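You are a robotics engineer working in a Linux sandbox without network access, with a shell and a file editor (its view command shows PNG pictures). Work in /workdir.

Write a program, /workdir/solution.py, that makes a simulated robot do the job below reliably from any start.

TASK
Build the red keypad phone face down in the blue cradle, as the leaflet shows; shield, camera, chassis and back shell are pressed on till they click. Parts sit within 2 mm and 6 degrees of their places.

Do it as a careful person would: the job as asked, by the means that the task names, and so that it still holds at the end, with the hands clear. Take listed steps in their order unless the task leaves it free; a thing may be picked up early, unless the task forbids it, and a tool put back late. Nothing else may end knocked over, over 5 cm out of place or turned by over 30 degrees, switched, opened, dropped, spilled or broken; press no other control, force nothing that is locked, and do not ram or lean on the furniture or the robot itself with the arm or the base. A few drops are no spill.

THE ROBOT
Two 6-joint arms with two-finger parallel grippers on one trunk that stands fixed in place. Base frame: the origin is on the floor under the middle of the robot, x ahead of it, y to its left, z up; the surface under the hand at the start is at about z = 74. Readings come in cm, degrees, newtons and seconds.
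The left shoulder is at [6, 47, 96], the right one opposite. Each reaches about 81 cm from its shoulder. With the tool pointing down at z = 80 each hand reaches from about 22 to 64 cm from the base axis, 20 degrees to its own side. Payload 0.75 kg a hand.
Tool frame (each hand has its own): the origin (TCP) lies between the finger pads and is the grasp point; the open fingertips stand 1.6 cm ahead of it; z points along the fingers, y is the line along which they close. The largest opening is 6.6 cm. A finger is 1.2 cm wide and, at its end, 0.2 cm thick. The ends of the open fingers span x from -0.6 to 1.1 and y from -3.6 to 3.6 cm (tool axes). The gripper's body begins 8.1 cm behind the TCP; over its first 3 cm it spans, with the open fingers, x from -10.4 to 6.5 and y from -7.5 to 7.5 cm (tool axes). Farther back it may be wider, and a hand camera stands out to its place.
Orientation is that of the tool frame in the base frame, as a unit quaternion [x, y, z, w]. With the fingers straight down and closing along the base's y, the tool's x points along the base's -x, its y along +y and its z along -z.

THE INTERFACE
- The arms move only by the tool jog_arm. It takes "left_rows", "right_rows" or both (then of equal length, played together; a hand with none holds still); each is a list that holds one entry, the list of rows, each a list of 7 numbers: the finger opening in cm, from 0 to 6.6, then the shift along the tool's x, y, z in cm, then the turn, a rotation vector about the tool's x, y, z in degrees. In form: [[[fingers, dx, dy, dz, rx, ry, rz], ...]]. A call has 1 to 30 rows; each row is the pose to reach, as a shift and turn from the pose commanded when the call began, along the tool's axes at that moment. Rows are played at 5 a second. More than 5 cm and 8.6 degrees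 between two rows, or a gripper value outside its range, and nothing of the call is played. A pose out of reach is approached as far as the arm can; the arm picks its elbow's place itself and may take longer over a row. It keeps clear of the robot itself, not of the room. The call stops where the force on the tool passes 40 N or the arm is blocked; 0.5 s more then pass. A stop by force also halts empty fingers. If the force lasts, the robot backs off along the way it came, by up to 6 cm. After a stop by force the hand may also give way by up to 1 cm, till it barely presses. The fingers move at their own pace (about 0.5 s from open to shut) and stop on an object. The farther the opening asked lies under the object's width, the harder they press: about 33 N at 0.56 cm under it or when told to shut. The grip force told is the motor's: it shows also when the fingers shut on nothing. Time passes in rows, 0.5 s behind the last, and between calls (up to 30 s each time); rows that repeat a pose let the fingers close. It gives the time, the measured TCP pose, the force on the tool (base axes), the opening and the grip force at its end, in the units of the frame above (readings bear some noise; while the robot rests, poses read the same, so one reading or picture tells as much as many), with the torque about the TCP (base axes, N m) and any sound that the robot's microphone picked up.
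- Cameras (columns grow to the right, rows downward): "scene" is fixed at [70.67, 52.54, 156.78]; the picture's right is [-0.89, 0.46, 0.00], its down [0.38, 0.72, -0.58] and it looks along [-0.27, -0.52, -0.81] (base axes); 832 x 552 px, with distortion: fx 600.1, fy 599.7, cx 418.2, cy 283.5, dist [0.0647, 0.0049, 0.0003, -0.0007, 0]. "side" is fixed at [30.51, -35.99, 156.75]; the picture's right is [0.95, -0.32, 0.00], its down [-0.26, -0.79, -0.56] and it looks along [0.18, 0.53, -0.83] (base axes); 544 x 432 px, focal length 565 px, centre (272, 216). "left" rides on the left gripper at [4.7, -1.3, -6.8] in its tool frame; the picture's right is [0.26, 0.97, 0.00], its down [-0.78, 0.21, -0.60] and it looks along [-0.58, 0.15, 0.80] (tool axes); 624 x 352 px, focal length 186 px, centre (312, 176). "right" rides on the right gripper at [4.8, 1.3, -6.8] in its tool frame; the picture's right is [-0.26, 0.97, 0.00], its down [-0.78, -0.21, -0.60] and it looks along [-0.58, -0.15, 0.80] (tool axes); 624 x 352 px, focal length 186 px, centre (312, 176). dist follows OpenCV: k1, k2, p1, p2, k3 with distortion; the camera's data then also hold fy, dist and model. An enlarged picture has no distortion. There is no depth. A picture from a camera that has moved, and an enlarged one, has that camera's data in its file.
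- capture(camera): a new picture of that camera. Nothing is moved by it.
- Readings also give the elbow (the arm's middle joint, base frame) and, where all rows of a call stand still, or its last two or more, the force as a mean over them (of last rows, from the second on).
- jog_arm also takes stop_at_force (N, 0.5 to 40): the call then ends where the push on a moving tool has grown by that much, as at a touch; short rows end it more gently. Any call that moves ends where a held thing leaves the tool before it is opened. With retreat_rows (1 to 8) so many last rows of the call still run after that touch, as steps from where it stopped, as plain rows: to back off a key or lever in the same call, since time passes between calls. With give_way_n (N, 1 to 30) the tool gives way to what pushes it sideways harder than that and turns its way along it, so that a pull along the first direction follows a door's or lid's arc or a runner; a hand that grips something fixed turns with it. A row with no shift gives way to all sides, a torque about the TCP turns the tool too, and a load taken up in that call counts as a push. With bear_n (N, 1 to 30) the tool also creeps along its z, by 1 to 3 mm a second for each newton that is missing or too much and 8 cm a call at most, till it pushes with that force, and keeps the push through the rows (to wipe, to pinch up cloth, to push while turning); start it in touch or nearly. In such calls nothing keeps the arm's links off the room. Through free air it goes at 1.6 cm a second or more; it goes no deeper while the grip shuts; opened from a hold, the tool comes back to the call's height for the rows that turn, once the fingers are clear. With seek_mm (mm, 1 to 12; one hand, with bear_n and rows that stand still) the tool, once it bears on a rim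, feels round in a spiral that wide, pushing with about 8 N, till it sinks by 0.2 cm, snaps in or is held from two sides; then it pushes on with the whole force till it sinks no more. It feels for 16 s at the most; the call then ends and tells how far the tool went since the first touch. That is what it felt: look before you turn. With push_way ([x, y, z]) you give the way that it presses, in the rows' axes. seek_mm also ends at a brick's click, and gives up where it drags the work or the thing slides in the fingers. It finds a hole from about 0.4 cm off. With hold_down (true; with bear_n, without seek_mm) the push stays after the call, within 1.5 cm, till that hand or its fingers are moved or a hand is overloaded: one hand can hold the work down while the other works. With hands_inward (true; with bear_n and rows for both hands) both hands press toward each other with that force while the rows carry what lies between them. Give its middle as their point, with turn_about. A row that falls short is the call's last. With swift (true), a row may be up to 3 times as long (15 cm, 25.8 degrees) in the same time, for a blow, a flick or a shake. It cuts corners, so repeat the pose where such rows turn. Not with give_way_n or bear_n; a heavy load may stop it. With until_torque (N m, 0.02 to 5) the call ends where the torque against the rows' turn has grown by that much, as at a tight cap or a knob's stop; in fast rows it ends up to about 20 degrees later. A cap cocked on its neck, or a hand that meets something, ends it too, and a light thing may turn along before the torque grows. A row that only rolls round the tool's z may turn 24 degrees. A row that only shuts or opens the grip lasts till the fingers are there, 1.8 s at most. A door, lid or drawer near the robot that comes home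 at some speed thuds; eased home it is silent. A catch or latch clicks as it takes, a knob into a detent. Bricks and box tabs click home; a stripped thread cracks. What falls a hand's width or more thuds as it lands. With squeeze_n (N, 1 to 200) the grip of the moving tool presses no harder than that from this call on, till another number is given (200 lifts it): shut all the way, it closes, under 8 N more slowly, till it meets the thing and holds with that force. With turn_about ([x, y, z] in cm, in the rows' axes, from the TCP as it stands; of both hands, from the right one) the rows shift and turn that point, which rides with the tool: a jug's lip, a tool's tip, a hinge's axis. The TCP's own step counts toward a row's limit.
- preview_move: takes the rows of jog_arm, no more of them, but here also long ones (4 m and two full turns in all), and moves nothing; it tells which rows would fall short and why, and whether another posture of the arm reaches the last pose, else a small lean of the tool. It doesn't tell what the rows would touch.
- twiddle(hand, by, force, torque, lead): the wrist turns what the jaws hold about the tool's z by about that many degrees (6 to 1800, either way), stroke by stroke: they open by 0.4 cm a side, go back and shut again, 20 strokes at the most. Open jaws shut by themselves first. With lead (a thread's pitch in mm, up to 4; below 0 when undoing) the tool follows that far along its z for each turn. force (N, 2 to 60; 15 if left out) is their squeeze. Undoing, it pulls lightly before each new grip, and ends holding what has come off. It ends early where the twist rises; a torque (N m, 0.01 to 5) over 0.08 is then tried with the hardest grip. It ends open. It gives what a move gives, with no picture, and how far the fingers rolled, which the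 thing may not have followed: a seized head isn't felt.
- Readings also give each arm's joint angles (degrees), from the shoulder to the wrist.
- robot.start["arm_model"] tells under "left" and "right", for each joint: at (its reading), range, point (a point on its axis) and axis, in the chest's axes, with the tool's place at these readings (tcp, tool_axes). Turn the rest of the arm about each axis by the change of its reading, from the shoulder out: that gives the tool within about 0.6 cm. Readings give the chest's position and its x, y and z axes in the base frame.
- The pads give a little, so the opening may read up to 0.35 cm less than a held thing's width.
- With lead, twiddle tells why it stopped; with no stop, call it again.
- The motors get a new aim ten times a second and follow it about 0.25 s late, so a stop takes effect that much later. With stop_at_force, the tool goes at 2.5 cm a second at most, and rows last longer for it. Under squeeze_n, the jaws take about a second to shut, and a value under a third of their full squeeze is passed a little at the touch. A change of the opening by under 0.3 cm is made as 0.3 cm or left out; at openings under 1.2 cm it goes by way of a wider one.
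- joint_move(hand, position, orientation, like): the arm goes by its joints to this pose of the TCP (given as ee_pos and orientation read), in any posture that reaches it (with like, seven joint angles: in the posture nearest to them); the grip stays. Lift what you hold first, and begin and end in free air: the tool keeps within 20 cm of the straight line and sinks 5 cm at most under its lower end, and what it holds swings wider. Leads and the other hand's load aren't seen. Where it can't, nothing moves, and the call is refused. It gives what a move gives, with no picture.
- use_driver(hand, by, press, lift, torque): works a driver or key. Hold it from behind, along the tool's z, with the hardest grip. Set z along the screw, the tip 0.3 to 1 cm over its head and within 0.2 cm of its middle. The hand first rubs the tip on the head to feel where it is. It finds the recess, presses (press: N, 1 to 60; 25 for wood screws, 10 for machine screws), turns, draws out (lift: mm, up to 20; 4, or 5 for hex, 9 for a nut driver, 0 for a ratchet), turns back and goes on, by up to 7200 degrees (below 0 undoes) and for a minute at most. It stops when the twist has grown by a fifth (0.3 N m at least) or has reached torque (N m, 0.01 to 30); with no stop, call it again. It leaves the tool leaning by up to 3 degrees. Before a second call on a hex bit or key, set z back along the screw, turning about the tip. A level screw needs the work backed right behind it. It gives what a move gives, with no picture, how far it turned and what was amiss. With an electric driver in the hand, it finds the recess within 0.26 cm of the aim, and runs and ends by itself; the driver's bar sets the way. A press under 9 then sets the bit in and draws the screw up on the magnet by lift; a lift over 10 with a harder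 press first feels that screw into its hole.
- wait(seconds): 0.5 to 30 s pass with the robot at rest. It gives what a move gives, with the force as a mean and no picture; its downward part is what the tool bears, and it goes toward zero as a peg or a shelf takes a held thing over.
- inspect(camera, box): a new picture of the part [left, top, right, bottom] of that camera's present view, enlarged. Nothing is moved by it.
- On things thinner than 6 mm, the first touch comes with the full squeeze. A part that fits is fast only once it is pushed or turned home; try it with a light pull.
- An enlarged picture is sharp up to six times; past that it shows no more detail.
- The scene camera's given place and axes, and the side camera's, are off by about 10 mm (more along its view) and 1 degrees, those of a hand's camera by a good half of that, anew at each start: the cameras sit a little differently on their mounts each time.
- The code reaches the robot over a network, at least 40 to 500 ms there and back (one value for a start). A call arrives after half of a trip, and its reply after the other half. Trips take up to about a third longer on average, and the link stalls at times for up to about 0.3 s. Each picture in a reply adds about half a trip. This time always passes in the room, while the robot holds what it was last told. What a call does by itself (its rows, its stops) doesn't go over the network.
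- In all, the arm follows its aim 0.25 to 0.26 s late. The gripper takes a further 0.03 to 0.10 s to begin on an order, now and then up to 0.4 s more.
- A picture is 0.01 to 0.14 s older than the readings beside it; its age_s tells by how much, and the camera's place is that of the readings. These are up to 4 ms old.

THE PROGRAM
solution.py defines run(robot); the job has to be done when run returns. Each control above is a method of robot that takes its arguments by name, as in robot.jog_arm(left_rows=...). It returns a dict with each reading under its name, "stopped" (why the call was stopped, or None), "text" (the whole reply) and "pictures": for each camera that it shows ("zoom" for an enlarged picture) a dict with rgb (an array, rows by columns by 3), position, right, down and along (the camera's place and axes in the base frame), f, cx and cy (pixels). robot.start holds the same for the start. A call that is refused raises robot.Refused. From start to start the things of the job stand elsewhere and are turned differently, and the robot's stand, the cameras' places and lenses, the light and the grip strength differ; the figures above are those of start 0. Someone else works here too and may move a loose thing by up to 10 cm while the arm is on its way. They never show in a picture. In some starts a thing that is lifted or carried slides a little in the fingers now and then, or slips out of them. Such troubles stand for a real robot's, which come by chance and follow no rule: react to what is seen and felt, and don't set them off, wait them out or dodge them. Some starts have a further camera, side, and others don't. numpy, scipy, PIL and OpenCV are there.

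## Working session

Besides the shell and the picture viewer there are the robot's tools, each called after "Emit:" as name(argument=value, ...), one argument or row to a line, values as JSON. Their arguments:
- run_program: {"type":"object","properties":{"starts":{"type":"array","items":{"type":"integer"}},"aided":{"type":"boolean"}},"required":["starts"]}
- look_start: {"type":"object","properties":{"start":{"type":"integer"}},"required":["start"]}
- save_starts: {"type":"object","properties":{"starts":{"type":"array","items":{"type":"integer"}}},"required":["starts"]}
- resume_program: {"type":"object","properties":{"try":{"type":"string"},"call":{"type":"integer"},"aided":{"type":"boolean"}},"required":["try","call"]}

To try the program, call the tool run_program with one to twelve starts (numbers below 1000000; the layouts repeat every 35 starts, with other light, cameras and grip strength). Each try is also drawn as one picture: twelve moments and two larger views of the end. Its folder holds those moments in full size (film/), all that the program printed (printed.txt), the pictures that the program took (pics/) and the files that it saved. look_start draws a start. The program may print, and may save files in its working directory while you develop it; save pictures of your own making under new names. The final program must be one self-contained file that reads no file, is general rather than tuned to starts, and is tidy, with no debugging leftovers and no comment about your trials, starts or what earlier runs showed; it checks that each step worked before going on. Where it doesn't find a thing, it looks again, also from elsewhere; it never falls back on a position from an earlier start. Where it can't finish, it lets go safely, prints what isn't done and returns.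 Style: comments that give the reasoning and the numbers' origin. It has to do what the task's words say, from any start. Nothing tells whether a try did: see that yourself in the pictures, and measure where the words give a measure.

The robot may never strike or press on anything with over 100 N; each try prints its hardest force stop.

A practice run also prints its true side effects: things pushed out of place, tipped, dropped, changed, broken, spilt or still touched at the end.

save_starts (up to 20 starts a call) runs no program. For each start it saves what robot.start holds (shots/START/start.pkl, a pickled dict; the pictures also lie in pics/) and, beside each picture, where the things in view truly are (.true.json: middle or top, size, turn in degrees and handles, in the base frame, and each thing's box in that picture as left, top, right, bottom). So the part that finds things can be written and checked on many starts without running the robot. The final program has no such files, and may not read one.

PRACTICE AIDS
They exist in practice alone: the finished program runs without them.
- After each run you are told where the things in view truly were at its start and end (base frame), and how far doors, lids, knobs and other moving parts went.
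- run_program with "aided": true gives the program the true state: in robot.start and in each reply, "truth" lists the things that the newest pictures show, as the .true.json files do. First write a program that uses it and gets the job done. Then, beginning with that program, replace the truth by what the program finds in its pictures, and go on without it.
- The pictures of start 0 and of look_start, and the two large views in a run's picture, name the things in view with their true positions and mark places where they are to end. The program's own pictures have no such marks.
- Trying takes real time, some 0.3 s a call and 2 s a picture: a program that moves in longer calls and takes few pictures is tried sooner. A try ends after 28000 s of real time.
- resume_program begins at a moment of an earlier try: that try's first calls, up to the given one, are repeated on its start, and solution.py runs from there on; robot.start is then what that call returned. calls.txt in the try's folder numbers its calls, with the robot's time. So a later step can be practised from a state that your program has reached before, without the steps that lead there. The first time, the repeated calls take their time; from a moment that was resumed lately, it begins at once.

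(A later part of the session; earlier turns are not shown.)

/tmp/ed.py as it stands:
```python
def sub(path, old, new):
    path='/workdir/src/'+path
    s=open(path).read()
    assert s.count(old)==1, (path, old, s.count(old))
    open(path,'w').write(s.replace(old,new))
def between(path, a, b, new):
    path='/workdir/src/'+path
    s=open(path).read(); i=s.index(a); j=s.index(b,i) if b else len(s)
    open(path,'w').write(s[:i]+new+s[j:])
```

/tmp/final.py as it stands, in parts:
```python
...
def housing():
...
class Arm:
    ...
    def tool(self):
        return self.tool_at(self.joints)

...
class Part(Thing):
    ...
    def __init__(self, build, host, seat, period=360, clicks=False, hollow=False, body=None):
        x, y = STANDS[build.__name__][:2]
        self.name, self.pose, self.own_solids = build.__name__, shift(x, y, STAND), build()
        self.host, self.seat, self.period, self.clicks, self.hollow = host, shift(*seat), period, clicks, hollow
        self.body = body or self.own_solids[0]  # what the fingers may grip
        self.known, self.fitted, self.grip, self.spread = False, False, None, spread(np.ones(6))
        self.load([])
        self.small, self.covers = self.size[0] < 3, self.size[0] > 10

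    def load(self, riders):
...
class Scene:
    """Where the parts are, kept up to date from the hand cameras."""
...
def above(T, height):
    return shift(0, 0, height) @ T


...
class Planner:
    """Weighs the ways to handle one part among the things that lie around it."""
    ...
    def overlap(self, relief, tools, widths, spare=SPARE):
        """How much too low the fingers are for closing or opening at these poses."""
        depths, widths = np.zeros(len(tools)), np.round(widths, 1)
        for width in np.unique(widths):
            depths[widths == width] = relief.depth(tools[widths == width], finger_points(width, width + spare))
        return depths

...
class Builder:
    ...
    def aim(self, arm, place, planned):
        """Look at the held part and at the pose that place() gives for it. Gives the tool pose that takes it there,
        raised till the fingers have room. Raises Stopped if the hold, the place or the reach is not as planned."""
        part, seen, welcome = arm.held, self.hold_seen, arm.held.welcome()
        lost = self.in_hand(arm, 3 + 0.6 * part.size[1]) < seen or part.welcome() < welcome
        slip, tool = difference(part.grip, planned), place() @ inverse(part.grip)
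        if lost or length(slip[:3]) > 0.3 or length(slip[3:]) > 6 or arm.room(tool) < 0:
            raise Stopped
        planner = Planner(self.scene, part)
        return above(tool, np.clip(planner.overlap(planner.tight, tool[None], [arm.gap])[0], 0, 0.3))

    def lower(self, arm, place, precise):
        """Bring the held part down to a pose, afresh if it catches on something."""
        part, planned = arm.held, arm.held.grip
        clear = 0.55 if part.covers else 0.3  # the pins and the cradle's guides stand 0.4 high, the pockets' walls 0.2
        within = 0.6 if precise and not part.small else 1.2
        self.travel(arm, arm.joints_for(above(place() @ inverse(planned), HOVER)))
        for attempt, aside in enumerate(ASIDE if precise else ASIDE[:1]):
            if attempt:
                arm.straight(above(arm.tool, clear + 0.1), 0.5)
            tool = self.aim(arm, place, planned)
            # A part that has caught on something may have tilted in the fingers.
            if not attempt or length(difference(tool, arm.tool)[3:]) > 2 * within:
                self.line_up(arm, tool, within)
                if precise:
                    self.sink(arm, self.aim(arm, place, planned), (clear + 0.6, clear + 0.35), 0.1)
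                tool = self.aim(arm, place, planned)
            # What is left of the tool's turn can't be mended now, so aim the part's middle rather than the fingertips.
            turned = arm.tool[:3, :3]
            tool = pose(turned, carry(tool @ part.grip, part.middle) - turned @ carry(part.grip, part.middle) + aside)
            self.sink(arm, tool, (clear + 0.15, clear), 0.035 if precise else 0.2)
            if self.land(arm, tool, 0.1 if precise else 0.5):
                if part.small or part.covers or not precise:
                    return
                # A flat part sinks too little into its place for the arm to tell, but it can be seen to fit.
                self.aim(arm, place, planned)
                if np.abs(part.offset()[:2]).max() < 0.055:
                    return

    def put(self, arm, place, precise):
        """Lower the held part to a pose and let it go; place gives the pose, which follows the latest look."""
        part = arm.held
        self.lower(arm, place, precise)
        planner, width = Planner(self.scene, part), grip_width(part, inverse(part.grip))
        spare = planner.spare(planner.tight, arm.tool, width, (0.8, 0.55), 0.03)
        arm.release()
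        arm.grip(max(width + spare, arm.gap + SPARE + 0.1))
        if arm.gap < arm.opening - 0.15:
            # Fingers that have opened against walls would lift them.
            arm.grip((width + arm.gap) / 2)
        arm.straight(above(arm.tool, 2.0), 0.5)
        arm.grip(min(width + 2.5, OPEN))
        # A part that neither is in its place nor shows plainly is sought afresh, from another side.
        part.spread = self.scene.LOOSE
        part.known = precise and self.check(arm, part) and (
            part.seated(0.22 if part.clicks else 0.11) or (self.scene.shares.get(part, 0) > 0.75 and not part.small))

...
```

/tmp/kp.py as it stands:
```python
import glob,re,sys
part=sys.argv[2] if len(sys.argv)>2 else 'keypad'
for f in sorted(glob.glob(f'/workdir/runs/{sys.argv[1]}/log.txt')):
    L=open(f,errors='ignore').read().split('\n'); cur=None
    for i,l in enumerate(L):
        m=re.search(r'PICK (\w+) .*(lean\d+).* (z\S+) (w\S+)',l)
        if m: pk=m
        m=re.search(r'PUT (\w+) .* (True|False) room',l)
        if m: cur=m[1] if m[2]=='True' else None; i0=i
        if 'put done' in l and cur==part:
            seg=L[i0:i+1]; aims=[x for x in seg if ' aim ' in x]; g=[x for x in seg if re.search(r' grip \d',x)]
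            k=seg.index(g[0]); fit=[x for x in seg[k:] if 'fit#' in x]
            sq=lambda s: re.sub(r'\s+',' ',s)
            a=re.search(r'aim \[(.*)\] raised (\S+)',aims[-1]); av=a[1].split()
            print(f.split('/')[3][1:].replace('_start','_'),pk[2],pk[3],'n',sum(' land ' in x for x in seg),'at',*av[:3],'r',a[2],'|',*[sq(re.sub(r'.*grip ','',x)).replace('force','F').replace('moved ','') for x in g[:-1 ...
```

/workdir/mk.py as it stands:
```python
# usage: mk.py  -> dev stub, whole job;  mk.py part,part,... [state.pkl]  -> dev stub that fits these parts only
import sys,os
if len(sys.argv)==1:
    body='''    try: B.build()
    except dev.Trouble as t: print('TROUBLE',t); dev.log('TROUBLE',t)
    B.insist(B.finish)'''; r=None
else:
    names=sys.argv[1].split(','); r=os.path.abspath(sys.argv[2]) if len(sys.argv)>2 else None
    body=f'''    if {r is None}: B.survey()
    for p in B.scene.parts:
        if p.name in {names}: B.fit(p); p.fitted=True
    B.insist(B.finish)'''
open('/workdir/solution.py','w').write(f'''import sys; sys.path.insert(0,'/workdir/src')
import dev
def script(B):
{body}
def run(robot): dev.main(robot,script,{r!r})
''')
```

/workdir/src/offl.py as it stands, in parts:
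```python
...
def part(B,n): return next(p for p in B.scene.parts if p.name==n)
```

```bash
cd /workdir; python3 /tmp/kp.py '04[13]*' display | cut -c1-130; python3 /tmp/kp.py '041*' battery | cut -c1-110;  python3 /tmp/kp.py '041*' shield | cut -c1-110; grep -n "def chassis" -A22 src/b_models.py; sed -n 108,185p src/e_space.py
```

```text
41_100 lean40 z0.14 n 6 at 0.01 -0.05 0.31 r 0.14 | 4.83 gap 4.83 F 0.0 [-0.06 0.17 0.01] | housi0.71 displ0.81
41_103 lean24 z0.13 n 8 at 0.02 0.11 0.33 r 0.15 | 5.57 gap 5.51 F 0.0 [ 0.04 -0.03 0.05] | housi0.73 displ0.81
41_108 lean40 z0.20 n 7 at 0.05 -0.04 0.21 r 0.1 | 4.41 gap 4.43 F 0.1 [-0.08 0.1 -0.02] | housi0.73 displ0.82
41_44 lean8 z0.19 n 1 at -0.02 -0.02 -0. r 0.0 | 4.39 gap 4.43 F 0.1 [ 0.09 -0.04 0. ] | housi0.70 displ0.84
41_47 lean24 z0.13 n 3 at 0.01 0.05 0.17 r 0.06 | 5.57 gap 5.53 F 0.1 [-0.06 -0.03 0.09] | housi0.71 displ0.80
41_48 lean36 z0.15 n 5 at -0.03 -0. 0.18 r 0.04 | 4.86 gap 4.91 F 0.7 [0.07 0.08 0.02] | housi0.70 displ0.84
41_48 lean36 z0.24 n 8 at -0.07 -0.14 0.3 r 0.17 | 4.8 gap 4.84 F 0.1 [0.07 0.13 0.06] | housi0.68 displ0.81 keypa0.83
41_52 lean28 z0.13 n 7 at -0.03 0.03 0.17 r 0.16 | 5.39 gap 5.42 F 0.7 [ 0.05 -0.07 -0.12] | housi0.73 displ0.80
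41_61 lean8 z0.20 n 3 at 0.03 0.03 0.24 r 0.11 | 5.55 gap 5.53 F 0.1 [ 0.03 -0.05 0.11] | housi0.73 displ0.83
41_66 lean8 z0.19 n 3 at 0.01 0.01 0.23 r 0.13 | 5.55 gap 5.54 F 0.0 [ 0.1 -0.06 0.25] | housi0.70 displ0.84
41_90 lean20 z0.13 n 4 at 0.04 0.04 0.23 r 0.16 | 4.42 gap 4.42 F 0.0 [ 0.06 -0.1 0.09] | housi0.72 displ0.84
41_92 lean24 z0.14 n 2 at -0.04 -0.04 0.29 r 0.18 | 4.85 gap 4.84 F 0.4 [ 0.09 -0.06 -0.02] | housi0.70 displ0.83
41_97 lean4 z0.19 n 2 at -0. -0.01 0.28 r 0.16 | 4.82 gap 4.82 F 0.0 [-0.01 -0.03 0.06] | housi0.70 displ0.84
43_48 lean32 z0.14 n 1 at 0. -0.02 0.05 r 0.0 | 4.87 gap 4.94 F 0.9 [ 0.01 0.01 -0.02] | housi0.69 displ0.84
41_100 lean16 z0.18 n 4 at 0.03 -0.03 0.23 r 0.14 | 6.21 gap 6.23 F 0.0 [-0. 0.01 -0.02] |
41_103 lean36 z0.07 n 7 at -0. 0.05 0.34 r 0.18 | 4.4 gap 4.44 F 0.0 [ 0.13 -0.09 0.17] |
41_108 lean16 z0.17 n 4 at 0. -0.02 0.07 r 0.0 | 6.21 gap 6.23 F 0.0 [-0.01 0.12 -0.04] |
41_44 lean12 z0.19 n 4 at -0.02 0.02 0.13 r -0.0 | 4.44 gap 4.43 F 0.1 [ 0.06 -0.04 0.02] |
41_47 lean32 z0.08 n 1 at 0.05 0.02 0.16 r 0.07 | 4.46 gap 4.52 F 0.1 [-0.17 -0.12 -0.26] |
41_48 lean32 z0.07 n 5 at 0.01 0.01 0.26 r 0.13 | 4.42 gap 4.42 F 0.1 [0.14 0.08 0.06] |
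41_52 lean40 z0.07 n 1 at 0.01 0.03 0.21 r 0.05 | 4.41 gap 4.42 F 0.0 [ 0.01 -0.02 -0.27] |
41_61 lean16 z0.17 n 1 at -0.04 0.03 0.07 r 0.03 | 6.24 gap 6.23 F 0.1 [-0.05 0.02 -0.13] |
41_66 lean20 z0.17 n 1 at -0.05 -0.03 0.12 r 0.01 | 6.22 gap 6.21 F 0.0 [ 0.06 0.03 -0.05] |
41_90 lean16 z0.18 n 2 at -0.04 -0. 0.06 r 0.0 | 4.41 gap 4.42 F 0.2 [ 0.1 -0.06 0.03] |
41_92 lean32 z0.07 n 7 at -0.05 -0.01 0.3 r 0.11 | 4.47 gap 4.51 F 0.0 [ 0.02 -0.01 0.04] |
41_97 lean12 z0.18 n 1 at -0. -0.02 0.1 r 0.0 | 4.47 gap 4.51 F 0.0 [-0.01 -0.02 -0.03] |
41_100 lean32 z0.14 n 1 at 0.03 -0.17 0.65 r 0.0 | 3.41 gap 3.44 F 0.1 [-0.04 -0.03 -0.15] | housi0.66
41_103 lean27 z0.03 n 1 at -0.12 -0.06 0.59 r 0.03 | 2.61 gap 2.67 F 0.1 [-0.06 0. -0.07] | housi0.56
41_108 lean12 z0.08 n 1 at -0.13 -0.06 0.64 r 0.11 | 3.41 gap 3.46 F 0.1 [ 0.1 0.09 -0.09] | housi0.62
41_44 lean8 z0.10 n 1 at -0.08 -0.01 0.73 r -0.0 | 3.42 gap 3.46 F 0.0 [-0.01 -0.01 0.03] | housi0.62
41_47 lean28 z0.02 n 1 at 0.16 0.05 0.73 r 0.0 | 3.4 gap 3.45 F 0.1 [0.07 0.09 0.02] | housi0.65
41_48 lean24 z0.08 n 1 at 0.04 -0.03 0.63 r -0.0 | 2.6 gap 2.55 F 0.0 [ 0.04 -0.01 0.01] | housi0.63
41_52 lean24 z0.08 n 1 at -0.08 0.03 0.59 r 0.0 | 2.61 gap 2.64 F 0.1 [ 0. -0. -0.02] | housi0.60
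41_61 lean12 z0.09 n 1 at -0.1 -0.01 0.62 r 0.0 | 2.61 gap 2.65 F 0.1 [ 0.04 -0. -0.12] | housi0.68
41_66 lean16 z0.08 n 1 at -0.09 -0.05 0.68 r 0.05 | 3.41 gap 3.45 F 0.1 [-0.03 -0.01 -0.04] | housi0.74
41_90 lean12 z0.08 n 3 at 0.1 0.22 0.99 r 0.0 | 3.4 gap 3.45 F 0.1 [-0.04 0.03 0.04] | housi0.78
41_92 lean8 z0.01 n 1 at 0.03 0.07 0.88 r 0.2 | 3.01 gap 3.06 F 0.1 [-0.05 0.07 0.04] | housi0.67
41_97 lean20 z0.08 n 1 at -0.1 0.09 0.74 r -0.0 | 2.37 gap 2.31 F 0.1 [ 0.02 0.01 -0.2 ] | housi0.59
148:def chassis():
149-    top = 0.92
150-    return [block(0, 0, 12.4, 5.4, 0, top, "grey", 0.69), patch(4.81, 0, 1.49, 1.5, top, "hole", trust=0.3),
151-            patch(0.21, 0, 3.61, 3.01, top, "label"),
152-            *[patch(2.97, -0.85 + 0.35 * k, 0.32, 0.21, top, "gold") for k in (-1, 0, 1)],
153-            *fence(0.41, 0, 5.5, 3.7, top, top + 0.13, "grey"),
154-            *ring(4.7, 1.61, 1.3, top, top + 0.18, "grey"), *ring(-4.29, 0, 2.1, top, top + 0.17, "grey"),
155-            *[block(x, a * 2.45, 0.6, 0.15, top, top + 0.2, "grey", trust=0.1) for x in (3.42, -4.02) for a in SIDES]]
156-
157-
158-def loudspeaker():
159-    top = 0.49
160-    return [disc(0, 0, 2.0, 0, top, "black"), spot(0, 0, 1.25, top, "steel")]
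161-
162-
163-def lamp():
164-    top = 0.53
165-    return [disc(0, 0, 1.2, 0, top, "white"), spot(0, 0, 0.48, top, "yellow")]
166-
167-
168-def battery():
169-    top = 0.52
170-    return [block(0, 0, 5.4, 3.6, 0, top, "yellow"), patch(2.45, 0, 0.4, 3.51, top, "chip"),
    return cradle, [
        front,
        Part(display, front, (2.0, 0, 0.135)),
        Part(keypad, front, (-2.9, 0, 0)),
        Part(earpiece, front, (5.29, 0, 0.135), 180),
        Part(microphone, front, (-5.58, 0, 0.135), 180),
        main,
        Part(shield, main, (-2.8, 0, 0.09), 180, clicks=True, hollow=True),
        Part(camera, main, (4.81, 0, 0.09), 90, clicks=True),
        Part(buzzer, main, (-4.7, -1.3, 0.09), 0),
        inner,
        Part(loudspeaker, inner, (-4.3, 0, 0.92), 0),
        Part(lamp, inner, (4.7, 1.6, 0.92), 0),
        Part(battery, inner, (0.41, 0, 0.92)),
        Part(shell, inner, (0, 0, 0.92), clicks=True, hollow=True)]


class Relief:
    """The height of things over the table, on a grid. margin widens them (or narrows them, if negative)."""

    CELL, CORNER, SHAPE = 0.05, np.array([-25.0, -42.0]), (1000, 1680)
    # Room that is not ours: the neighbouring kits, one with a tall column, and the leaflet, which leans back.
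    KEEP_OUT = [block(2, 38.5, 24, 14, 0, 3, "table"), block(2, -38.5, 24, 14, 0, 5.5, "table"),
                block(10.5, -36.8, 5, 4, 0, 19, "table"),
                *[block(26 + k, 0, 20, 90, 0, 2 * k + 1, "table") for k in range(9)]]

    def __init__(self, things, margin=0.0):
        self.map = np.zeros(self.SHAPE, np.float32)
        bodies = [solid.corners for solid in self.KEEP_OUT]
        bodies += [carry(thing.pose, solid.corners) for thing in things for solid in thing.solids if not solid.flat]
        for corners in sorted(bodies, key=lambda corners: corners[:, 2].max()):
            outline = np.rint(16 * (corners[:, 1::-1] - self.CORNER[::-1]) / self.CELL).astype(np.int32)
            cv2.fillConvexPoly(self.map, cv2.convexHull(outline), float(corners[:, 2].max()), shift=4)
        square = np.ones((2 * round(abs(margin) / self.CELL) + 1,) * 2, np.uint8)
        self.map = (cv2.dilate if margin > 0 else cv2.erode)(self.map, square)

    def at(self, points):
        cells = np.clip(((points[..., :2] - self.CORNER) / self.CELL + 0.5).astype(int), 0, np.array(self.SHAPE) - 1)
        return self.map[cells[..., 0], cells[..., 1]]

    def depth(self, poses, points):
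        """For each pose, how far its deepest point lies below the relief; negative if all are clear of it."""
        flat = poses.reshape(-1, 4, 4)
        batches = (carry(flat[k:k + 500], points) for k in range(0, len(flat), 500))
        return np.concatenate([(self.at(p) - p[..., 2]).max(-1) for p in batches]).reshape(poses.shape[:-2])

    def rest(self, part, poses, slack):
        """The poses let down till the part touches, how far its middle then lies within the points of touch,
        and how much these differ in height."""
        feet = carry(poses, part.feet)
        ground = self.at(feet)
        sunk = ground - feet[..., 2]
        deepest = sunk.max(-1)
        ways = spin(2, np.arange(0, 360, 30))[:, :2, 0]
        levers = feet[..., :2] - carry(poses, part.middle)[..., None, :2]
        reach = levers.astype(np.float32) @ ways.T.astype(np.float32)
        clear = sunk < deepest[..., None] - slack
        reach[clear] = -9
        ledge = np.where(clear, -99, ground).max(-1) - np.where(clear, 99, ground).min(-1)
        return shift(0, 0, deepest) @ poses, reach.max(-2).min(-1), ledge


def finger_points(*gaps):
    """Points round both fingers, closer toward the tips, in the tool's frame."""
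    low, high = finger()[0].corners.reshape(2, 4, 3)
    rings = []
    for back in (0, 0.15, 0.35, 0.6, 0.9, 1.3, 1.8, 2.4, 3.2, 4.1):
        corners = high + (low - high) * back / (high[0, 2] - low[0, 2])
        rings.append(around(corners, 0.13 + 0.3 * back))
    return np.vstack([(np.vstack(rings) + [0, gap / 2, 0]) * [1, side, 1] for gap in gaps for side in SIDES])


# The rest of the hand: the fingers' roots and rail, the holder that stands out on one side, the camera on the other,
# and the wrist. The outer sizes are those of the robot's description.
BODY_POINTS = np.vstack([lattice([-2.7, 0, 2.7], np.linspace(-7.5, 7.5, 8), [-5.5, -8.1, -11.0]),
                         lattice([-10.4, -8.2, -6.0], [-2.6, 0, 2.6], [-8.1, -11.0, -13.0]),
                         lattice([4.3, 6.5], [-2.4, 0, 2.4], [-6.0, -8.1]),
                         lattice([-4, 4], [-4, 4], [-14, -17, -20, -23])])
```

```bash
cd /workdir; ./py - <<'EOF'
from ed import *
sub('h_job.py','''        planner = Planner(self.scene, part)
        return above(tool, np.clip(planner.overlap(planner.tight, tool[None], [arm.gap])[0], 0, 0.3))''','''        # Fingers that open against its rim jolt the housing. A flat part falls true, so it can be let go 1 mm higher.
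        planner, extra = Planner(self.scene, part), 0.1 * part.flat
        return above(tool, np.clip(planner.overlap(planner.tight, tool[None], [arm.gap])[0] + extra, 0, 0.3 + extra))''')
sub('h_job.py','''                if part.small or part.covers or not precise:
                    return''','''                if not (part.flat and precise):
                    return''')
sub('h_job.py','width, (0.8, 0.55), 0.03)','width, (0.8, 0.55), 0.08 if part.flat else 0.03)')
sub('e_space.py','''        self.small, self.covers = self.size[0] < 3, self.size[0] > 10
''','''        self.small, self.flat, self.covers = self.size[0] < 3, 3 <= self.size[0] <= 10, self.size[0] > 10
''')
EOF
python3 build.py /tmp/final.py; python3 mk.py; rm -rf src_bak8; cp -r src src_bak8; ./py -c "
from h_job import *
S=Scene(); print([(p.name,p.small,p.flat,p.covers) for p in S.parts if p.flat])"
```

```text
twice: []
undefined: set()
2171 lines; too long: []
[('display', np.False_, np.True_, np.False_), ('keypad', np.False_, np.True_, np.False_), ('battery', np.False_, np.True_, np.False_)]
```

Emit:
run_program(
  starts=[140,142,144,115,116,128,143,125,135,110,124,119],
)

```text
start 140: the program ran to its end; ended at 1541 s after 1085 calls; force stops 0; side effects: none; picture: runs/044_start140/film.png
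truly, at the start (base frame, cm): front housing middle [53.0, 22.0, 75.6], turned -90.0 degrees; display module middle [40.3, 38.5, 75.3], turned -90.0 degrees; rubber keypad middle [40.5, 22.0, 75.4], turned -90.0 degrees; earpiece capsule middle [44.2, 27.1, 74.6], turned -84.0 degrees; blue microphone middle [39.7, -5.8, 74.6], turned -101.0 degrees; green main board middle [53.0, 2.0, 75.3], turned -90.0 degrees; brass buzzer motor middle [44.9, 3.8, 74.6], turned -85.0 degrees; round loudspeaker middle [49.7, 37.2, 74.7], turned -84.0 degrees; white torch lamp middle [39.9, 31.4, 74.7], turned -92.0 degrees; yellow battery middle [40.3, -12.4, 75.4], turned -86.0 degrees; processor shield middle [40.5, -1.3, 75.3], turned -90.0 degrees; camera module middle [54.1, -15.1, 74.9], turned -112.0 degrees; grey chassis middle [53.0, 31.0, 75.7], turned -90.0 degrees; red back shell middle [53.0, -7.0, 75.5], turned -90.0 degrees; stage clip middle [40.3, -26.0, 75.8], turned -90.0 degrees; microscope column middle [57.0, -24.8, 83.3], turned -90.0 degrees
truly, at the end (base frame, cm): front housing middle [46.5, 12.0, 75.9], turned -90.0 degrees; display module middle [48.5, 12.0, 75.8], turned -90.0 degrees; rubber keypad middle [43.6, 12.0, 75.7], turned -90.0 degrees; earpiece capsule middle [51.8, 12.0, 75.8], turned -91.0 degrees; blue microphone middle [41.0, 12.0, 75.8], turned -90.0 degrees; green main board middle [46.5, 12.0, 76.2], turned -90.0 degrees; brass buzzer motor middle [41.8, 10.7, 76.3], turned -127.0 degrees; round loudspeaker middle [42.2, 12.0, 77.0], turned 133.0 degrees; white torch lamp middle [51.2, 13.6, 77.0], turned -31.0 degrees; yellow battery middle [46.9, 12.0, 77.0], turned -90.0 degrees; processor shield middle [43.7, 12.0,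 76.3], turned -90.0 degrees; camera module middle [51.3, 12.0, 76.6], turned -90.0 degrees; grey chassis middle [46.5, 12.0, 76.3], turned -90.0 degrees; red back shell middle [46.5, 12.0, 77.1], turned -91.0 degrees; stage plate middle [40.5, -40.0, 74.9], turned -90.0 degrees; stage clip middle [40.3, -31.5, 75.8], turned -90.0 degrees
survey: ok
calls 1085 t 1541 real 1918 cpu 169 stops [322, 347] fitted 14

start 142: the program ran to its end; ended at 1194 s after 910 calls; force stops 0; side effects: none; picture: runs/044_start142/film.png
truly, at the start (base frame, cm): front housing middle [53.0, 22.0, 75.6], turned -90.0 degrees; display module middle [40.5, 38.8, 75.3], turned -90.0 degrees; rubber keypad middle [40.5, 22.0, 75.4], turned -90.0 degrees; earpiece capsule middle [43.7, 27.0, 74.6], turned -116.0 degrees; blue microphone middle [41.8, -5.3, 74.6], turned -108.0 degrees; green main board middle [53.0, 2.0, 75.3], turned -90.0 degrees; brass buzzer motor middle [40.2, 5.0, 74.6], turned -89.0 degrees; round loudspeaker middle [54.8, 38.8, 74.7], turned -76.0 degrees; white torch lamp middle [42.1, 30.5, 74.7], turned -111.0 degrees; yellow battery middle [42.2, -12.1, 75.4], turned -86.0 degrees; processor shield middle [44.8, -0.8, 74.6], turned -89.0 degrees; camera module middle [50.4, -12.9, 74.9], turned -98.0 degrees; grey chassis middle [53.0, 31.0, 75.7], turned -90.0 degrees; red back shell middle [53.0, -7.0, 75.5], turned -90.0 degrees; teal back cover middle [43.8, 65.5, 76.3], turned -90.0 degrees; smartphone frame middle [43.8, 65.5, 76.0], turned -90.0 degrees
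truly, at the end (base frame, cm): front housing middle [46.5, 12.0, 75.9], turned -90.0 degrees; display module middle [48.5, 12.0, 75.8], turned -90.0 degrees; rubber keypad middle [43.6, 12.0, 75.7], turned -90.0 degrees; earpiece capsule middle [51.8, 12.0, 75.8], turned -90.0 degrees; blue microphone middle [40.9, 12.0, 75.8], turned -90.0 degrees; green main board middle [46.4, 12.0, 76.2], turned -90.0 degrees; brass buzzer motor middle [41.7, 10.8, 76.3], turned 27.0 degrees; round loudspeaker middle [42.2, 12.0, 77.0], turned -77.0 degrees; yellow battery middle [46.9, 12.0, 77.0], turned -90.0 degrees; processor shield middle [43.6, 12.0, 76.3], turned -89.0 degrees; camera module middle [51.2, 12.0, 76.6], turned -91.0 degrees; grey chassis middle [46.5, 12.0, 76.3], turned -90.0 degrees; red back shell middle [46.5, 12.0, 77.1], turned -90.0 degrees; stage plate middle [40.5, -40.0, 74.9], turned -90.0 degrees; stage clip middle [40.3, -31.5, 75.8], turned -90.0 degrees; stage clip middle [40.3, -26.0, 75.8], turned -90.0 degrees
survey: ok
calls 910 t 1194 real 1565 cpu 135 stops [] fitted 14

start 144: the program ran to its end; ended at 1076 s after 913 calls; force stops 0; side effects: none; picture: runs/044_start144/film.png
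truly, at the start (base frame, cm): front housing middle [53.0, 22.0, 75.6], turned -90.0 degrees; display module middle [40.5, 38.8, 75.3], turned -90.0 degrees; rubber keypad middle [40.5, 22.0, 75.4], turned -90.0 degrees; earpiece capsule middle [44.5, 34.2, 74.6], turned -94.0 degrees; blue microphone middle [46.8, -12.2, 74.6], turned -100.0 degrees; green main board middle [52.8, 1.9, 75.3], turned -90.0 degrees; brass buzzer motor middle [41.6, 5.0, 74.6], turned -87.0 degrees; round loudspeaker middle [56.4, 38.8, 74.7], turned -72.0 degrees; white torch lamp middle [40.9, 31.7, 74.7], turned -97.0 degrees; yellow battery middle [40.5, -12.2, 75.4], turned -90.0 degrees; processor shield middle [43.3, -0.4, 74.6], turned -113.0 degrees; camera module middle [51.9, -12.3, 74.9], turned -71.0 degrees; grey chassis middle [53.0, 31.0, 75.7], turned -90.0 degrees; red back shell middle [53.0, -7.0, 75.5], turned -90.0 degrees; stage clip middle [40.3, -26.0, 75.8], turned -90.0 degrees; keypad phone leaflet middle [71.0, 14.8, 87.3], turned -91.0 degrees
truly, at the end (base frame, cm): front housing middle [46.5, 12.0, 75.9], turned -90.0 degrees; display module middle [48.5, 11.9, 75.8], turned -90.0 degrees; rubber keypad middle [43.6, 12.0, 75.7], turned -90.0 degrees; earpiece capsule middle [51.8, 12.0, 75.8], turned -90.0 degrees; green main board middle [46.5, 12.0, 76.2], turned -90.0 degrees; brass buzzer motor middle [41.8, 10.7, 76.3], turned -129.0 degrees; round loudspeaker middle [42.2, 12.0, 77.0], turned -93.0 degrees; white torch lamp middle [51.2, 13.6, 77.0], turned -36.0 degrees; yellow battery middle [46.9, 12.0, 77.0], turned -90.0 degrees; processor shield middle [43.7, 12.0, 76.3], turned -91.0 degrees; camera module middle [51.3, 11.9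, 76.6], turned -93.0 degrees; grey chassis middle [46.5, 12.0, 76.3], turned -90.0 degrees; red back shell middle [46.5, 12.0, 77.1], turned -90.0 degrees; stage plate middle [40.5, -40.0, 74.9], turned -90.0 degrees; stage clip middle [40.3, -31.5, 75.8], turned -90.0 degrees; stage clip middle [40.3, -26.0, 75.8], turned -90.0 degrees
survey: ok
calls 913 t 1076 real 1485 cpu 131 stops [] fitted 14

start 115: the program ran to its end; ended at 1238 s after 998 calls; force stops 0; side effects: none; picture: runs/044_start115/film.png
truly, at the start (base frame, cm): front housing middle [53.0, 17.0, 75.6], turned -90.0 degrees; display module middle [40.8, 34.2, 75.3], turned -89.0 degrees; rubber keypad middle [40.5, 17.0, 75.4], turned -90.0 degrees; earpiece capsule middle [39.3, 27.1, 74.6], turned -97.0 degrees; blue microphone middle [44.1, -9.4, 74.6], turned -79.0 degrees; green main board middle [53.0, -3.0, 75.3], turned -90.0 degrees; brass buzzer motor middle [44.3, -6.4, 74.6], turned -99.0 degrees; round loudspeaker middle [50.7, 32.2, 74.7], turned -115.0 degrees; white torch lamp middle [44.2, 22.9, 74.7], turned -90.0 degrees; yellow battery middle [41.8, -17.4, 75.4], turned -85.0 degrees; processor shield middle [40.5, -6.3, 75.3], turned -90.0 degrees; camera module middle [47.6, -19.1, 74.9], turned -97.0 degrees; grey chassis middle [53.0, 26.0, 75.7], turned -90.0 degrees; red back shell middle [52.9, -12.0, 75.5], turned -90.0 degrees; stage clip middle [40.3, -31.0, 75.8], turned -90.0 degrees; microscope column middle [57.0, -29.8, 83.3], turned -90.0 degrees
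truly, at the end (base frame, cm): front housing middle [46.5, 7.0, 75.9], turned -90.0 degrees; display module middle [48.5, 7.0, 75.8], turned -90.0 degrees; rubber keypad middle [43.6, 7.0, 75.7], turned -90.0 degrees; green main board middle [46.5, 7.0, 76.2], turned -90.0 degrees; round loudspeaker middle [42.2, 7.1, 77.0], turned 103.0 degrees; yellow battery middle [46.8, 7.0, 77.0], turned -90.0 degrees; processor shield middle [43.7, 7.0, 76.3], turned -90.0 degrees; grey chassis middle [46.5, 7.0, 76.3], turned -90.0 degrees; red back shell middle [46.5, 7.0, 77.1], turned -90.0 degrees; stage clip middle [40.3, -36.5, 75.8], turned -90.0 degrees; stage plate middle [40.5, -45.0, 74.9], turned -90.0 degrees; stage clip middle [40.3, -31.0, 75.8], turned -90.0 degrees; height spacer middle [49.2, -47.2, 76.5], turned -90.0 degrees; teal back cover middle [43.8, 60.5, 76.3], turned -90.0 degrees; smartphone frame middle [43.8, 60.5, 76.0], turned -90.0 degrees; microscope column middle [57.0, -29.8, 83.3], turned -90.0 degrees
survey: ok
calls 998 t 1238 real 1579 cpu 154 stops [596] fitted 14

start 116: the program ran to its end; ended at 1321 s after 954 calls; force stops 0; side effects: none; picture: runs/044_start116/film.png
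truly, at the start (base frame, cm): front housing middle [53.0, 17.0, 75.6], turned -90.0 degrees; display module middle [40.5, 33.8, 75.3], turned -90.0 degrees; rubber keypad middle [40.5, 17.0, 75.4], turned -90.0 degrees; earpiece capsule middle [44.5, 21.8, 74.6], turned -100.0 degrees; blue microphone middle [38.7, -12.4, 74.6], turned -90.0 degrees; green main board middle [53.0, -3.0, 75.3], turned -90.0 degrees; brass buzzer motor middle [39.9, -0.1, 74.6], turned -86.0 degrees; round loudspeaker middle [54.5, 32.7, 74.7], turned -75.0 degrees; white torch lamp middle [43.7, 28.0, 74.7], turned -72.0 degrees; yellow battery middle [40.5, -17.2, 75.4], turned -90.0 degrees; processor shield middle [44.3, -2.5, 74.6], turned -87.0 degrees; camera module middle [43.4, -10.4, 74.9], turned -96.0 degrees; grey chassis middle [53.0, 26.0, 75.7], turned -90.0 degrees; red back shell middle [53.0, -12.0, 75.5], turned -90.0 degrees; stage clip middle [40.3, -31.0, 75.8], turned -90.0 degrees; microscope column middle [57.0, -29.8, 83.3], turned -90.0 degrees
truly, at the end (base frame, cm): front housing middle [46.5, 7.0, 75.9], turned -90.0 degrees; display module middle [48.5, 7.0, 75.8], turned -90.0 degrees; rubber keypad middle [43.6, 7.0, 75.7], turned -90.0 degrees; earpiece capsule middle [51.8, 7.0, 75.8], turned -90.0 degrees; green main board middle [46.5, 7.0, 76.2], turned -90.0 degrees; round loudspeaker middle [42.2, 7.1, 77.0], turned -175.0 degrees; white torch lamp middle [51.2, 8.5, 77.0], turned -153.0 degrees; yellow battery middle [47.0, 7.0, 77.0], turned -90.0 degrees; processor shield middle [43.7, 7.0, 76.3], turned -91.0 degrees; camera module middle [51.3, 7.0, 76.6], turned -90.0 degrees; grey chassis middle [46.5, 7.0, 76.3], turned -90.0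 degrees; red back shell middle [46.5, 7.0, 77.1], turned -91.0 degrees; stage clip middle [40.3, -36.5, 75.8], turned -90.0 degrees; stage plate middle [40.5, -45.0, 74.9], turned -90.0 degrees; stage clip middle [40.3, -31.0, 75.8], turned -90.0 degrees; height spacer middle [49.2, -47.2, 76.5], turned -90.0 degrees
survey: ok
calls 954 t 1321 real 1584 cpu 143 stops [] fitted 14

start 128: the program ran to its end; ended at 1345 s after 915 calls; force stops 0; side effects: none; picture: runs/044_start128/film.png
truly, at the start (base frame, cm): front housing middle [53.0, 17.0, 75.6], turned -90.0 degrees; display module middle [40.5, 33.8, 75.3], turned -90.0 degrees; rubber keypad middle [40.5, 17.0, 75.4], turned -90.0 degrees; earpiece capsule middle [44.6, 21.5, 74.6], turned -88.0 degrees; blue microphone middle [38.9, -12.2, 74.6], turned -99.0 degrees; green main board middle [53.0, -3.0, 75.3], turned -90.0 degrees; brass buzzer motor middle [43.8, -1.0, 74.6], turned -81.0 degrees; round loudspeaker middle [56.7, 32.9, 74.7], turned -116.0 degrees; white torch lamp middle [42.0, 27.0, 74.7], turned -72.0 degrees; yellow battery middle [41.9, -16.9, 75.4], turned -91.0 degrees; processor shield middle [44.2, -5.7, 74.6], turned -84.0 degrees; camera module middle [57.2, -18.8, 74.9], turned -120.0 degrees; grey chassis middle [53.0, 26.0, 75.7], turned -90.0 degrees; red back shell middle [53.0, -12.0, 75.5], turned -90.0 degrees; stage clip middle [40.3, -31.0, 75.8], turned -90.0 degrees; microscope column middle [57.0, -29.8, 83.3], turned -90.0 degrees
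truly, at the end (base frame, cm): front housing middle [46.5, 7.0, 75.9], turned -90.0 degrees; display module middle [48.6, 7.0, 75.8], turned -90.0 degrees; rubber keypad middle [43.7, 7.0, 75.7], turned -90.0 degrees; earpiece capsule middle [51.9, 7.1, 75.8], turned -90.0 degrees; green main board middle [46.6, 7.0, 76.2], turned -90.0 degrees; round loudspeaker middle [42.2, 7.0, 77.0], turned -116.0 degrees; white torch lamp middle [51.2, 8.7, 77.0], turned -133.0 degrees; yellow battery middle [46.9, 7.0, 77.0], turned -90.0 degrees; processor shield middle [43.8, 7.0, 76.3], turned -90.0 degrees; camera module middle [51.4, 7.0, 76.6], turned -90.0 degrees; grey chassis middle [46.5, 7.0, 76.3], turned -90.0 degrees; red back shell middle [46.5, 7.0, 77.1], turned -90.0 degrees; stage clip middle [40.3, -36.5, 75.8], turned -90.0 degrees; stage plate middle [40.5, -45.0, 74.9], turned -90.0 degrees; stage clip middle [40.3, -31.0, 75.8], turned -90.0 degrees; height spacer middle [49.2, -47.2, 76.5], turned -90.0 degrees
survey: ok
calls 915 t 1345 real 1619 cpu 141 stops [] fitted 14

start 143: the program ran to its end; ended at 1445 s after 1108 calls; force stops 0; side effects: none; picture: runs/044_start143/film.png
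truly, at the start (base frame, cm): front housing middle [58.0, 7.0, 75.6], turned -90.0 degrees; display module middle [45.5, 23.8, 75.3], turned -90.0 degrees; rubber keypad middle [45.5, 7.0, 75.4], turned -90.0 degrees; earpiece capsule middle [49.0, 16.2, 74.6], turned -99.0 degrees; blue microphone middle [44.0, -23.1, 74.6], turned -95.0 degrees; green main board middle [57.7, -13.0, 75.3], turned -86.0 degrees; brass buzzer motor middle [47.0, -10.7, 74.6], turned -92.0 degrees; round loudspeaker middle [53.7, 23.9, 74.7], turned -93.0 degrees; white torch lamp middle [46.0, 16.6, 74.7], turned -77.0 degrees; yellow battery middle [45.5, -27.2, 75.4], turned -90.0 degrees; processor shield middle [48.6, -19.7, 74.6], turned -88.0 degrees; camera module middle [61.8, -29.0, 74.9], turned -102.0 degrees; grey chassis middle [58.0, 16.0, 75.7], turned -90.0 degrees; red back shell middle [58.0, -22.0, 75.5], turned -90.0 degrees; stage clip middle [45.3, -41.0, 75.8], turned -90.0 degrees
truly, at the end (base frame, cm): front housing middle [51.5, -3.0, 75.9], turned -90.0 degrees; display module middle [53.6, -2.9, 75.8], turned -90.0 degrees; rubber keypad middle [48.6, -3.0, 75.7], turned -91.0 degrees; earpiece capsule middle [56.8, -2.9, 75.8], turned -90.0 degrees; green main board middle [51.6, -3.0, 76.2], turned -90.0 degrees; round loudspeaker middle [47.3, -3.0, 77.0], turned -138.0 degrees; white torch lamp middle [56.3, -1.3, 77.0], turned -38.0 degrees; yellow battery middle [52.0, -3.0, 77.0], turned -90.0 degrees; processor shield middle [48.8, -3.0, 76.3], turned -90.0 degrees; camera module middle [56.4, -2.9, 76.6], turned -89.0 degrees; grey chassis middle [51.5, -3.0, 76.3], turned -90.0 degrees; red back shell middle [51.5, -3.0, 77.1], turned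 -90.0 degrees; stage clip middle [45.3, -41.0, 75.8], turned -90.0 degrees; stage clip middle [45.3, -46.5, 75.8], turned -90.0 degrees; stage plate middle [45.5, -55.0, 74.9], turned -90.0 degrees; microscope column middle [62.0, -39.8, 83.3], turned -90.0 degrees
survey: ok
calls 1108 t 1445 real 1829 cpu 156 stops [435, 465] fitted 14

start 125: the program ran to its end; ended at 1454 s after 1070 calls; force stops 0; side effects: none; picture: runs/044_start125/film.png
truly, at the start (base frame, cm): front housing middle [58.0, 7.0, 75.6], turned -90.0 degrees; display module middle [45.5, 23.8, 75.3], turned -90.0 degrees; rubber keypad middle [45.5, 7.0, 75.4], turned -90.0 degrees; earpiece capsule middle [46.6, 17.5, 74.6], turned -84.0 degrees; blue microphone middle [46.4, -21.4, 74.7], turned -90.0 degrees; green main board middle [58.0, -13.0, 75.3], turned -90.0 degrees; brass buzzer motor middle [44.5, -12.3, 74.6], turned -112.0 degrees; round loudspeaker middle [58.5, 22.8, 74.7], turned -70.0 degrees; white torch lamp middle [46.6, 14.3, 74.7], turned -103.0 degrees; yellow battery middle [47.2, -27.0, 75.4], turned -90.0 degrees; processor shield middle [45.0, -16.7, 75.1], turned -88.0 degrees; camera module middle [48.8, -19.9, 74.9], turned -80.0 degrees; grey chassis middle [58.0, 16.0, 75.7], turned -90.0 degrees; red back shell middle [58.0, -22.0, 75.5], turned -90.0 degrees; stage clip middle [45.3, -41.0, 75.8], turned -90.0 degrees; teal back cover middle [48.8, 50.5, 76.3], turned -90.0 degrees
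truly, at the end (base frame, cm): front housing middle [51.5, -3.0, 75.9], turned -90.0 degrees; display module middle [53.5, -3.0, 75.8], turned -90.0 degrees; rubber keypad middle [48.6, -3.0, 75.7], turned -90.0 degrees; green main board middle [51.5, -3.0, 76.2], turned -90.0 degrees; round loudspeaker middle [47.2, -3.0, 77.0], turned -109.0 degrees; white torch lamp middle [56.2, -1.4, 77.0], turned 138.0 degrees; yellow battery middle [51.9, -3.0, 77.0], turned -90.0 degrees; processor shield middle [48.7, -3.0, 76.3], turned -90.0 degrees; camera module middle [56.3, -3.0, 76.6], turned -89.0 degrees; grey chassis middle [51.5, -3.0, 76.3], turned -90.0 degrees; red back shell middle [51.5, -3.0, 77.1], turned -90.0 degrees; stage clip middle [45.3, -41.0, 75.8], turned -90.0 degrees; stage clip middle [45.3, -46.5, 75.8], turned -90.0 degrees; teal back cover middle [48.8, 50.5, 76.3], turned -90.0 degrees; stage plate middle [45.5, -55.0, 74.9], turned -90.0 degrees; smartphone frame middle [48.8, 50.5, 76.0], turned -90.0 degrees
survey: ok
calls 1070 t 1454 real 1770 cpu 145 stops [] fitted 14

start 135: the program ran to its end; ended at 1453 s after 993 calls; force stops 0; side effects: none; picture: runs/044_start135/film.png
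truly, at the start (base frame, cm): front housing middle [58.0, 7.0, 75.6], turned -90.0 degrees; display module middle [45.5, 23.8, 75.3], turned -90.0 degrees; rubber keypad middle [45.5, 7.0, 75.4], turned -90.0 degrees; earpiece capsule middle [49.3, 17.9, 74.6], turned -105.0 degrees; blue microphone middle [44.4, -19.8, 74.6], turned -96.0 degrees; green main board middle [57.8, -12.9, 75.3], turned -95.0 degrees; brass buzzer motor middle [44.2, -10.3, 74.6], turned -75.0 degrees; round loudspeaker middle [53.7, 23.3, 74.7], turned -85.0 degrees; white torch lamp middle [49.3, 14.2, 74.7], turned -83.0 degrees; yellow battery middle [45.9, -27.6, 75.4], turned -93.0 degrees; processor shield middle [44.6, -16.0, 75.1], turned -98.0 degrees; camera module middle [57.3, -28.0, 74.9], turned -85.0 degrees; grey chassis middle [58.0, 16.0, 75.7], turned -90.0 degrees; red back shell middle [58.0, -22.0, 75.5], turned -90.0 degrees; stage clip middle [45.3, -41.0, 75.8], turned -90.0 degrees; microscope column middle [62.0, -39.8, 83.3], turned -90.0 degrees
truly, at the end (base frame, cm): front housing middle [51.5, -3.0, 75.9], turned -90.0 degrees; display module middle [53.5, -3.0, 75.8], turned -90.0 degrees; rubber keypad middle [48.6, -3.0, 75.7], turned -90.0 degrees; earpiece capsule middle [56.8, -3.0, 75.8], turned -90.0 degrees; green main board middle [51.6, -3.0, 76.2], turned -90.0 degrees; round loudspeaker middle [47.2, -3.0, 77.0], turned -124.0 degrees; white torch lamp middle [56.2, -1.4, 77.0], turned 176.0 degrees; yellow battery middle [52.0, -3.0, 77.0], turned -90.0 degrees; processor shield middle [48.8, -3.0, 76.3], turned -90.0 degrees; camera module middle [56.4, -3.0, 76.6], turned -90.0 degrees; grey chassis middle [51.5, -3.0, 76.3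], turned -90.0 degrees; red back shell middle [51.5, -3.0, 77.1], turned -90.0 degrees; stage clip middle [45.3, -41.0, 75.8], turned -90.0 degrees; stage clip middle [45.3, -46.5, 75.8], turned -90.0 degrees; stage plate middle [45.5, -55.0, 74.9], turned -90.0 degrees; teal back cover middle [48.8, 50.5, 76.3], turned -90.0 degrees
survey: ok
calls 993 t 1453 real 1741 cpu 129 stops [] fitted 14

start 110: the program ran to its end; ended at 1599 s after 1072 calls; force stops 0; side effects: none; picture: runs/044_start110/film.png
truly, at the start (base frame, cm): front housing middle [58.0, 17.0, 75.6], turned -90.0 degrees; display module middle [45.5, 33.8, 75.3], turned -90.0 degrees; rubber keypad middle [45.5, 17.0, 75.4], turned -90.0 degrees; earpiece capsule middle [48.5, 22.4, 74.6], turned -100.0 degrees; blue microphone middle [48.5, -9.8, 74.6], turned -89.0 degrees; green main board middle [58.0, -3.0, 75.3], turned -90.0 degrees; brass buzzer motor middle [44.1, -1.2, 74.6], turned -77.0 degrees; round loudspeaker middle [55.6, 33.7, 75.4], turned -76.0 degrees; white torch lamp middle [43.9, 21.9, 74.7], turned -88.0 degrees; yellow battery middle [45.5, -17.2, 75.4], turned -90.0 degrees; processor shield middle [48.5, -5.0, 74.6], turned -72.0 degrees; camera module middle [51.7, -19.8, 74.9], turned -63.0 degrees; grey chassis middle [58.0, 26.0, 75.7], turned -90.0 degrees; red back shell middle [58.0, -12.0, 75.5], turned -90.0 degrees; stage clip middle [45.3, -31.0, 75.8], turned -90.0 degrees; microscope column middle [62.0, -29.8, 83.3], turned -90.0 degrees
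truly, at the end (base frame, cm): front housing middle [51.5, 7.0, 75.9], turned -90.0 degrees; display module middle [53.5, 7.0, 75.8], turned -90.0 degrees; green main board middle [51.5, 7.0, 76.2], turned -90.0 degrees; yellow battery middle [51.9, 7.0, 77.0], turned -90.0 degrees; processor shield middle [48.7, 7.0, 76.3], turned -90.0 degrees; grey chassis middle [51.5, 7.0, 76.3], turned -90.0 degrees; red back shell middle [51.5, 7.0, 77.1], turned -90.0 degrees; stage plate middle [45.5, -45.0, 74.9], turned -90.0 degrees; stage clip middle [45.3, -36.5, 75.8], turned -90.0 degrees; stage clip middle [45.3, -31.0, 75.8], turned -90.0 degrees; height spacer middle [54.2, -47.2, 76.5], turned -90.0 degrees; teal back cover middle [48.8, 60.5, 76.3], turned -90.0 degrees; smartphone frame middle [48.8, 60.5, 76.0], turned -90.0 degrees; microscope base middle [53.5, -61.0, 76.5], turned -90.0 degrees; microscope column middle [62.0, -29.8, 83.3], turned -90.0 degrees; focus arm middle [59.0, -38.6, 76.6], turned -90.0 degrees
survey: ok
calls 1072 t 1599 real 1888 cpu 145 stops [] fitted 14

start 124: the program ran to its end; ended at 1489 s after 1137 calls; force stops 0; side effects: none; picture: runs/044_start124/film.png
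truly, at the start (base frame, cm): front housing middle [58.0, 17.0, 75.6], turned -90.0 degrees; display module middle [45.5, 33.8, 75.3], turned -90.0 degrees; rubber keypad middle [45.5, 17.0, 75.4], turned -90.0 degrees; earpiece capsule middle [49.0, 28.1, 74.6], turned -85.0 degrees; blue microphone middle [50.1, -6.9, 74.6], turned -84.0 degrees; green main board middle [58.0, -3.0, 75.3], turned -90.0 degrees; brass buzzer motor middle [48.2, -1.2, 74.6], turned -66.0 degrees; round loudspeaker middle [60.5, 33.1, 74.7], turned -74.0 degrees; white torch lamp middle [46.7, 24.2, 74.7], turned -107.0 degrees; yellow battery middle [44.7, -17.3, 75.4], turned -94.0 degrees; processor shield middle [46.5, -7.3, 74.9], turned -127.0 degrees; camera module middle [48.4, -12.5, 74.9], turned -106.0 degrees; grey chassis middle [58.0, 26.0, 75.7], turned -90.0 degrees; red back shell middle [58.0, -12.0, 75.5], turned -90.0 degrees; teal back cover middle [48.8, 60.5, 76.3], turned -90.0 degrees; smartphone frame middle [48.8, 60.5, 76.0], turned -90.0 degrees
truly, at the end (base frame, cm): front housing middle [51.5, 7.0, 75.9], turned -90.0 degrees; display module middle [53.5, 7.0, 75.8], turned -90.0 degrees; rubber keypad middle [48.6, 7.0, 75.7], turned -90.0 degrees; green main board middle [51.5, 7.0, 76.2], turned -90.0 degrees; yellow battery middle [51.9, 7.0, 77.0], turned -91.0 degrees; processor shield middle [48.7, 7.0, 76.3], turned -90.0 degrees; grey chassis middle [51.5, 7.0, 76.3], turned -90.0 degrees; red back shell middle [51.5, 7.0, 77.1], turned -90.0 degrees; stage clip middle [45.3, -36.5, 75.8], turned -90.0 degrees; stage plate middle [45.5, -45.0, 74.9], turned -90.0 degrees; stage clip middle [45.3, -31.0, 75.8], turned -90.0 degrees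; height spacer middle [54.2, -47.2, 76.5], turned -90.0 degrees; teal back cover middle [48.8, 60.5, 76.3], turned -90.0 degrees; smartphone frame middle [48.8, 60.5, 76.0], turned -90.0 degrees; microscope column middle [62.0, -29.8, 83.3], turned -90.0 degrees; microscope base middle [53.5, -61.0, 76.5], turned -90.0 degrees
survey: ok
calls 1137 t 1489 real 1909 cpu 170 stops [] fitted 14

start 119: the program ran to its end; ended at 1389 s after 1022 calls; force stops 0; side effects: none; picture: runs/044_start119/film.png
truly, at the start (base frame, cm): front housing middle [53.0, 12.0, 75.6], turned -90.0 degrees; display module middle [40.5, 28.8, 75.3], turned -90.0 degrees; rubber keypad middle [40.5, 12.0, 75.4], turned -90.0 degrees; earpiece capsule middle [44.2, 16.8, 74.6], turned -93.0 degrees; blue microphone middle [39.6, -17.5, 74.6], turned -80.0 degrees; green main board middle [53.0, -8.0, 75.3], turned -90.0 degrees; brass buzzer motor middle [43.3, -10.0, 74.6], turned -88.0 degrees; round loudspeaker middle [43.5, 22.9, 74.7], turned -94.0 degrees; white torch lamp middle [40.6, 17.2, 75.0], turned -105.0 degrees; yellow battery middle [40.5, -22.2, 75.4], turned -90.0 degrees; processor shield middle [39.5, -11.4, 75.0], turned -89.0 degrees; camera module middle [44.4, -18.0, 74.9], turned -68.0 degrees; grey chassis middle [53.0, 21.0, 75.7], turned -90.0 degrees; red back shell middle [53.0, -17.0, 75.5], turned -90.0 degrees; stage clip middle [40.3, -36.0, 75.8], turned -90.0 degrees; stage clip middle [40.3, -41.5, 75.8], turned -90.0 degrees
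truly, at the end (base frame, cm): front housing middle [46.5, 2.0, 75.9], turned -90.0 degrees; display module middle [48.5, 2.0, 75.8], turned -90.0 degrees; rubber keypad middle [43.7, 2.0, 75.7], turned -90.0 degrees; earpiece capsule middle [51.8, 2.0, 75.8], turned -90.0 degrees; green main board middle [46.5, 2.0, 76.2], turned -90.0 degrees; round loudspeaker middle [42.3, 2.0, 77.0], turned 7.0 degrees; white torch lamp middle [51.2, 3.6, 77.0], turned -90.0 degrees; yellow battery middle [46.9, 2.0, 77.0], turned -90.0 degrees; processor shield middle [43.7, 2.0, 76.3], turned -89.0 degrees; camera module middle [51.3, 2.0, 76.6], turned -90.0 degrees; grey chassis middle [46.5, 2.0, 76.3], turned -90.0 degrees; red back shell middle [46.5, 2.0, 77.1], turned -90.0 degrees; stage clip middle [40.3, -41.5, 75.8], turned -90.0 degrees; stage clip middle [40.3, -36.0, 75.8], turned -90.0 degrees; stage plate middle [40.5, -50.0, 74.9], turned -90.0 degrees; teal back cover middle [43.8, 55.5, 76.3], turned -90.0 degrees
survey: ['shield True d[-0.14 -0.08 -0.07] yaw-1 tilt38/30', 'lamp True d[0.01 0.09 0.09] yaw0 tilt127/53']
calls 1022 t 1389 real 1738 cpu 150 stops [613, 810] fitted 14
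```

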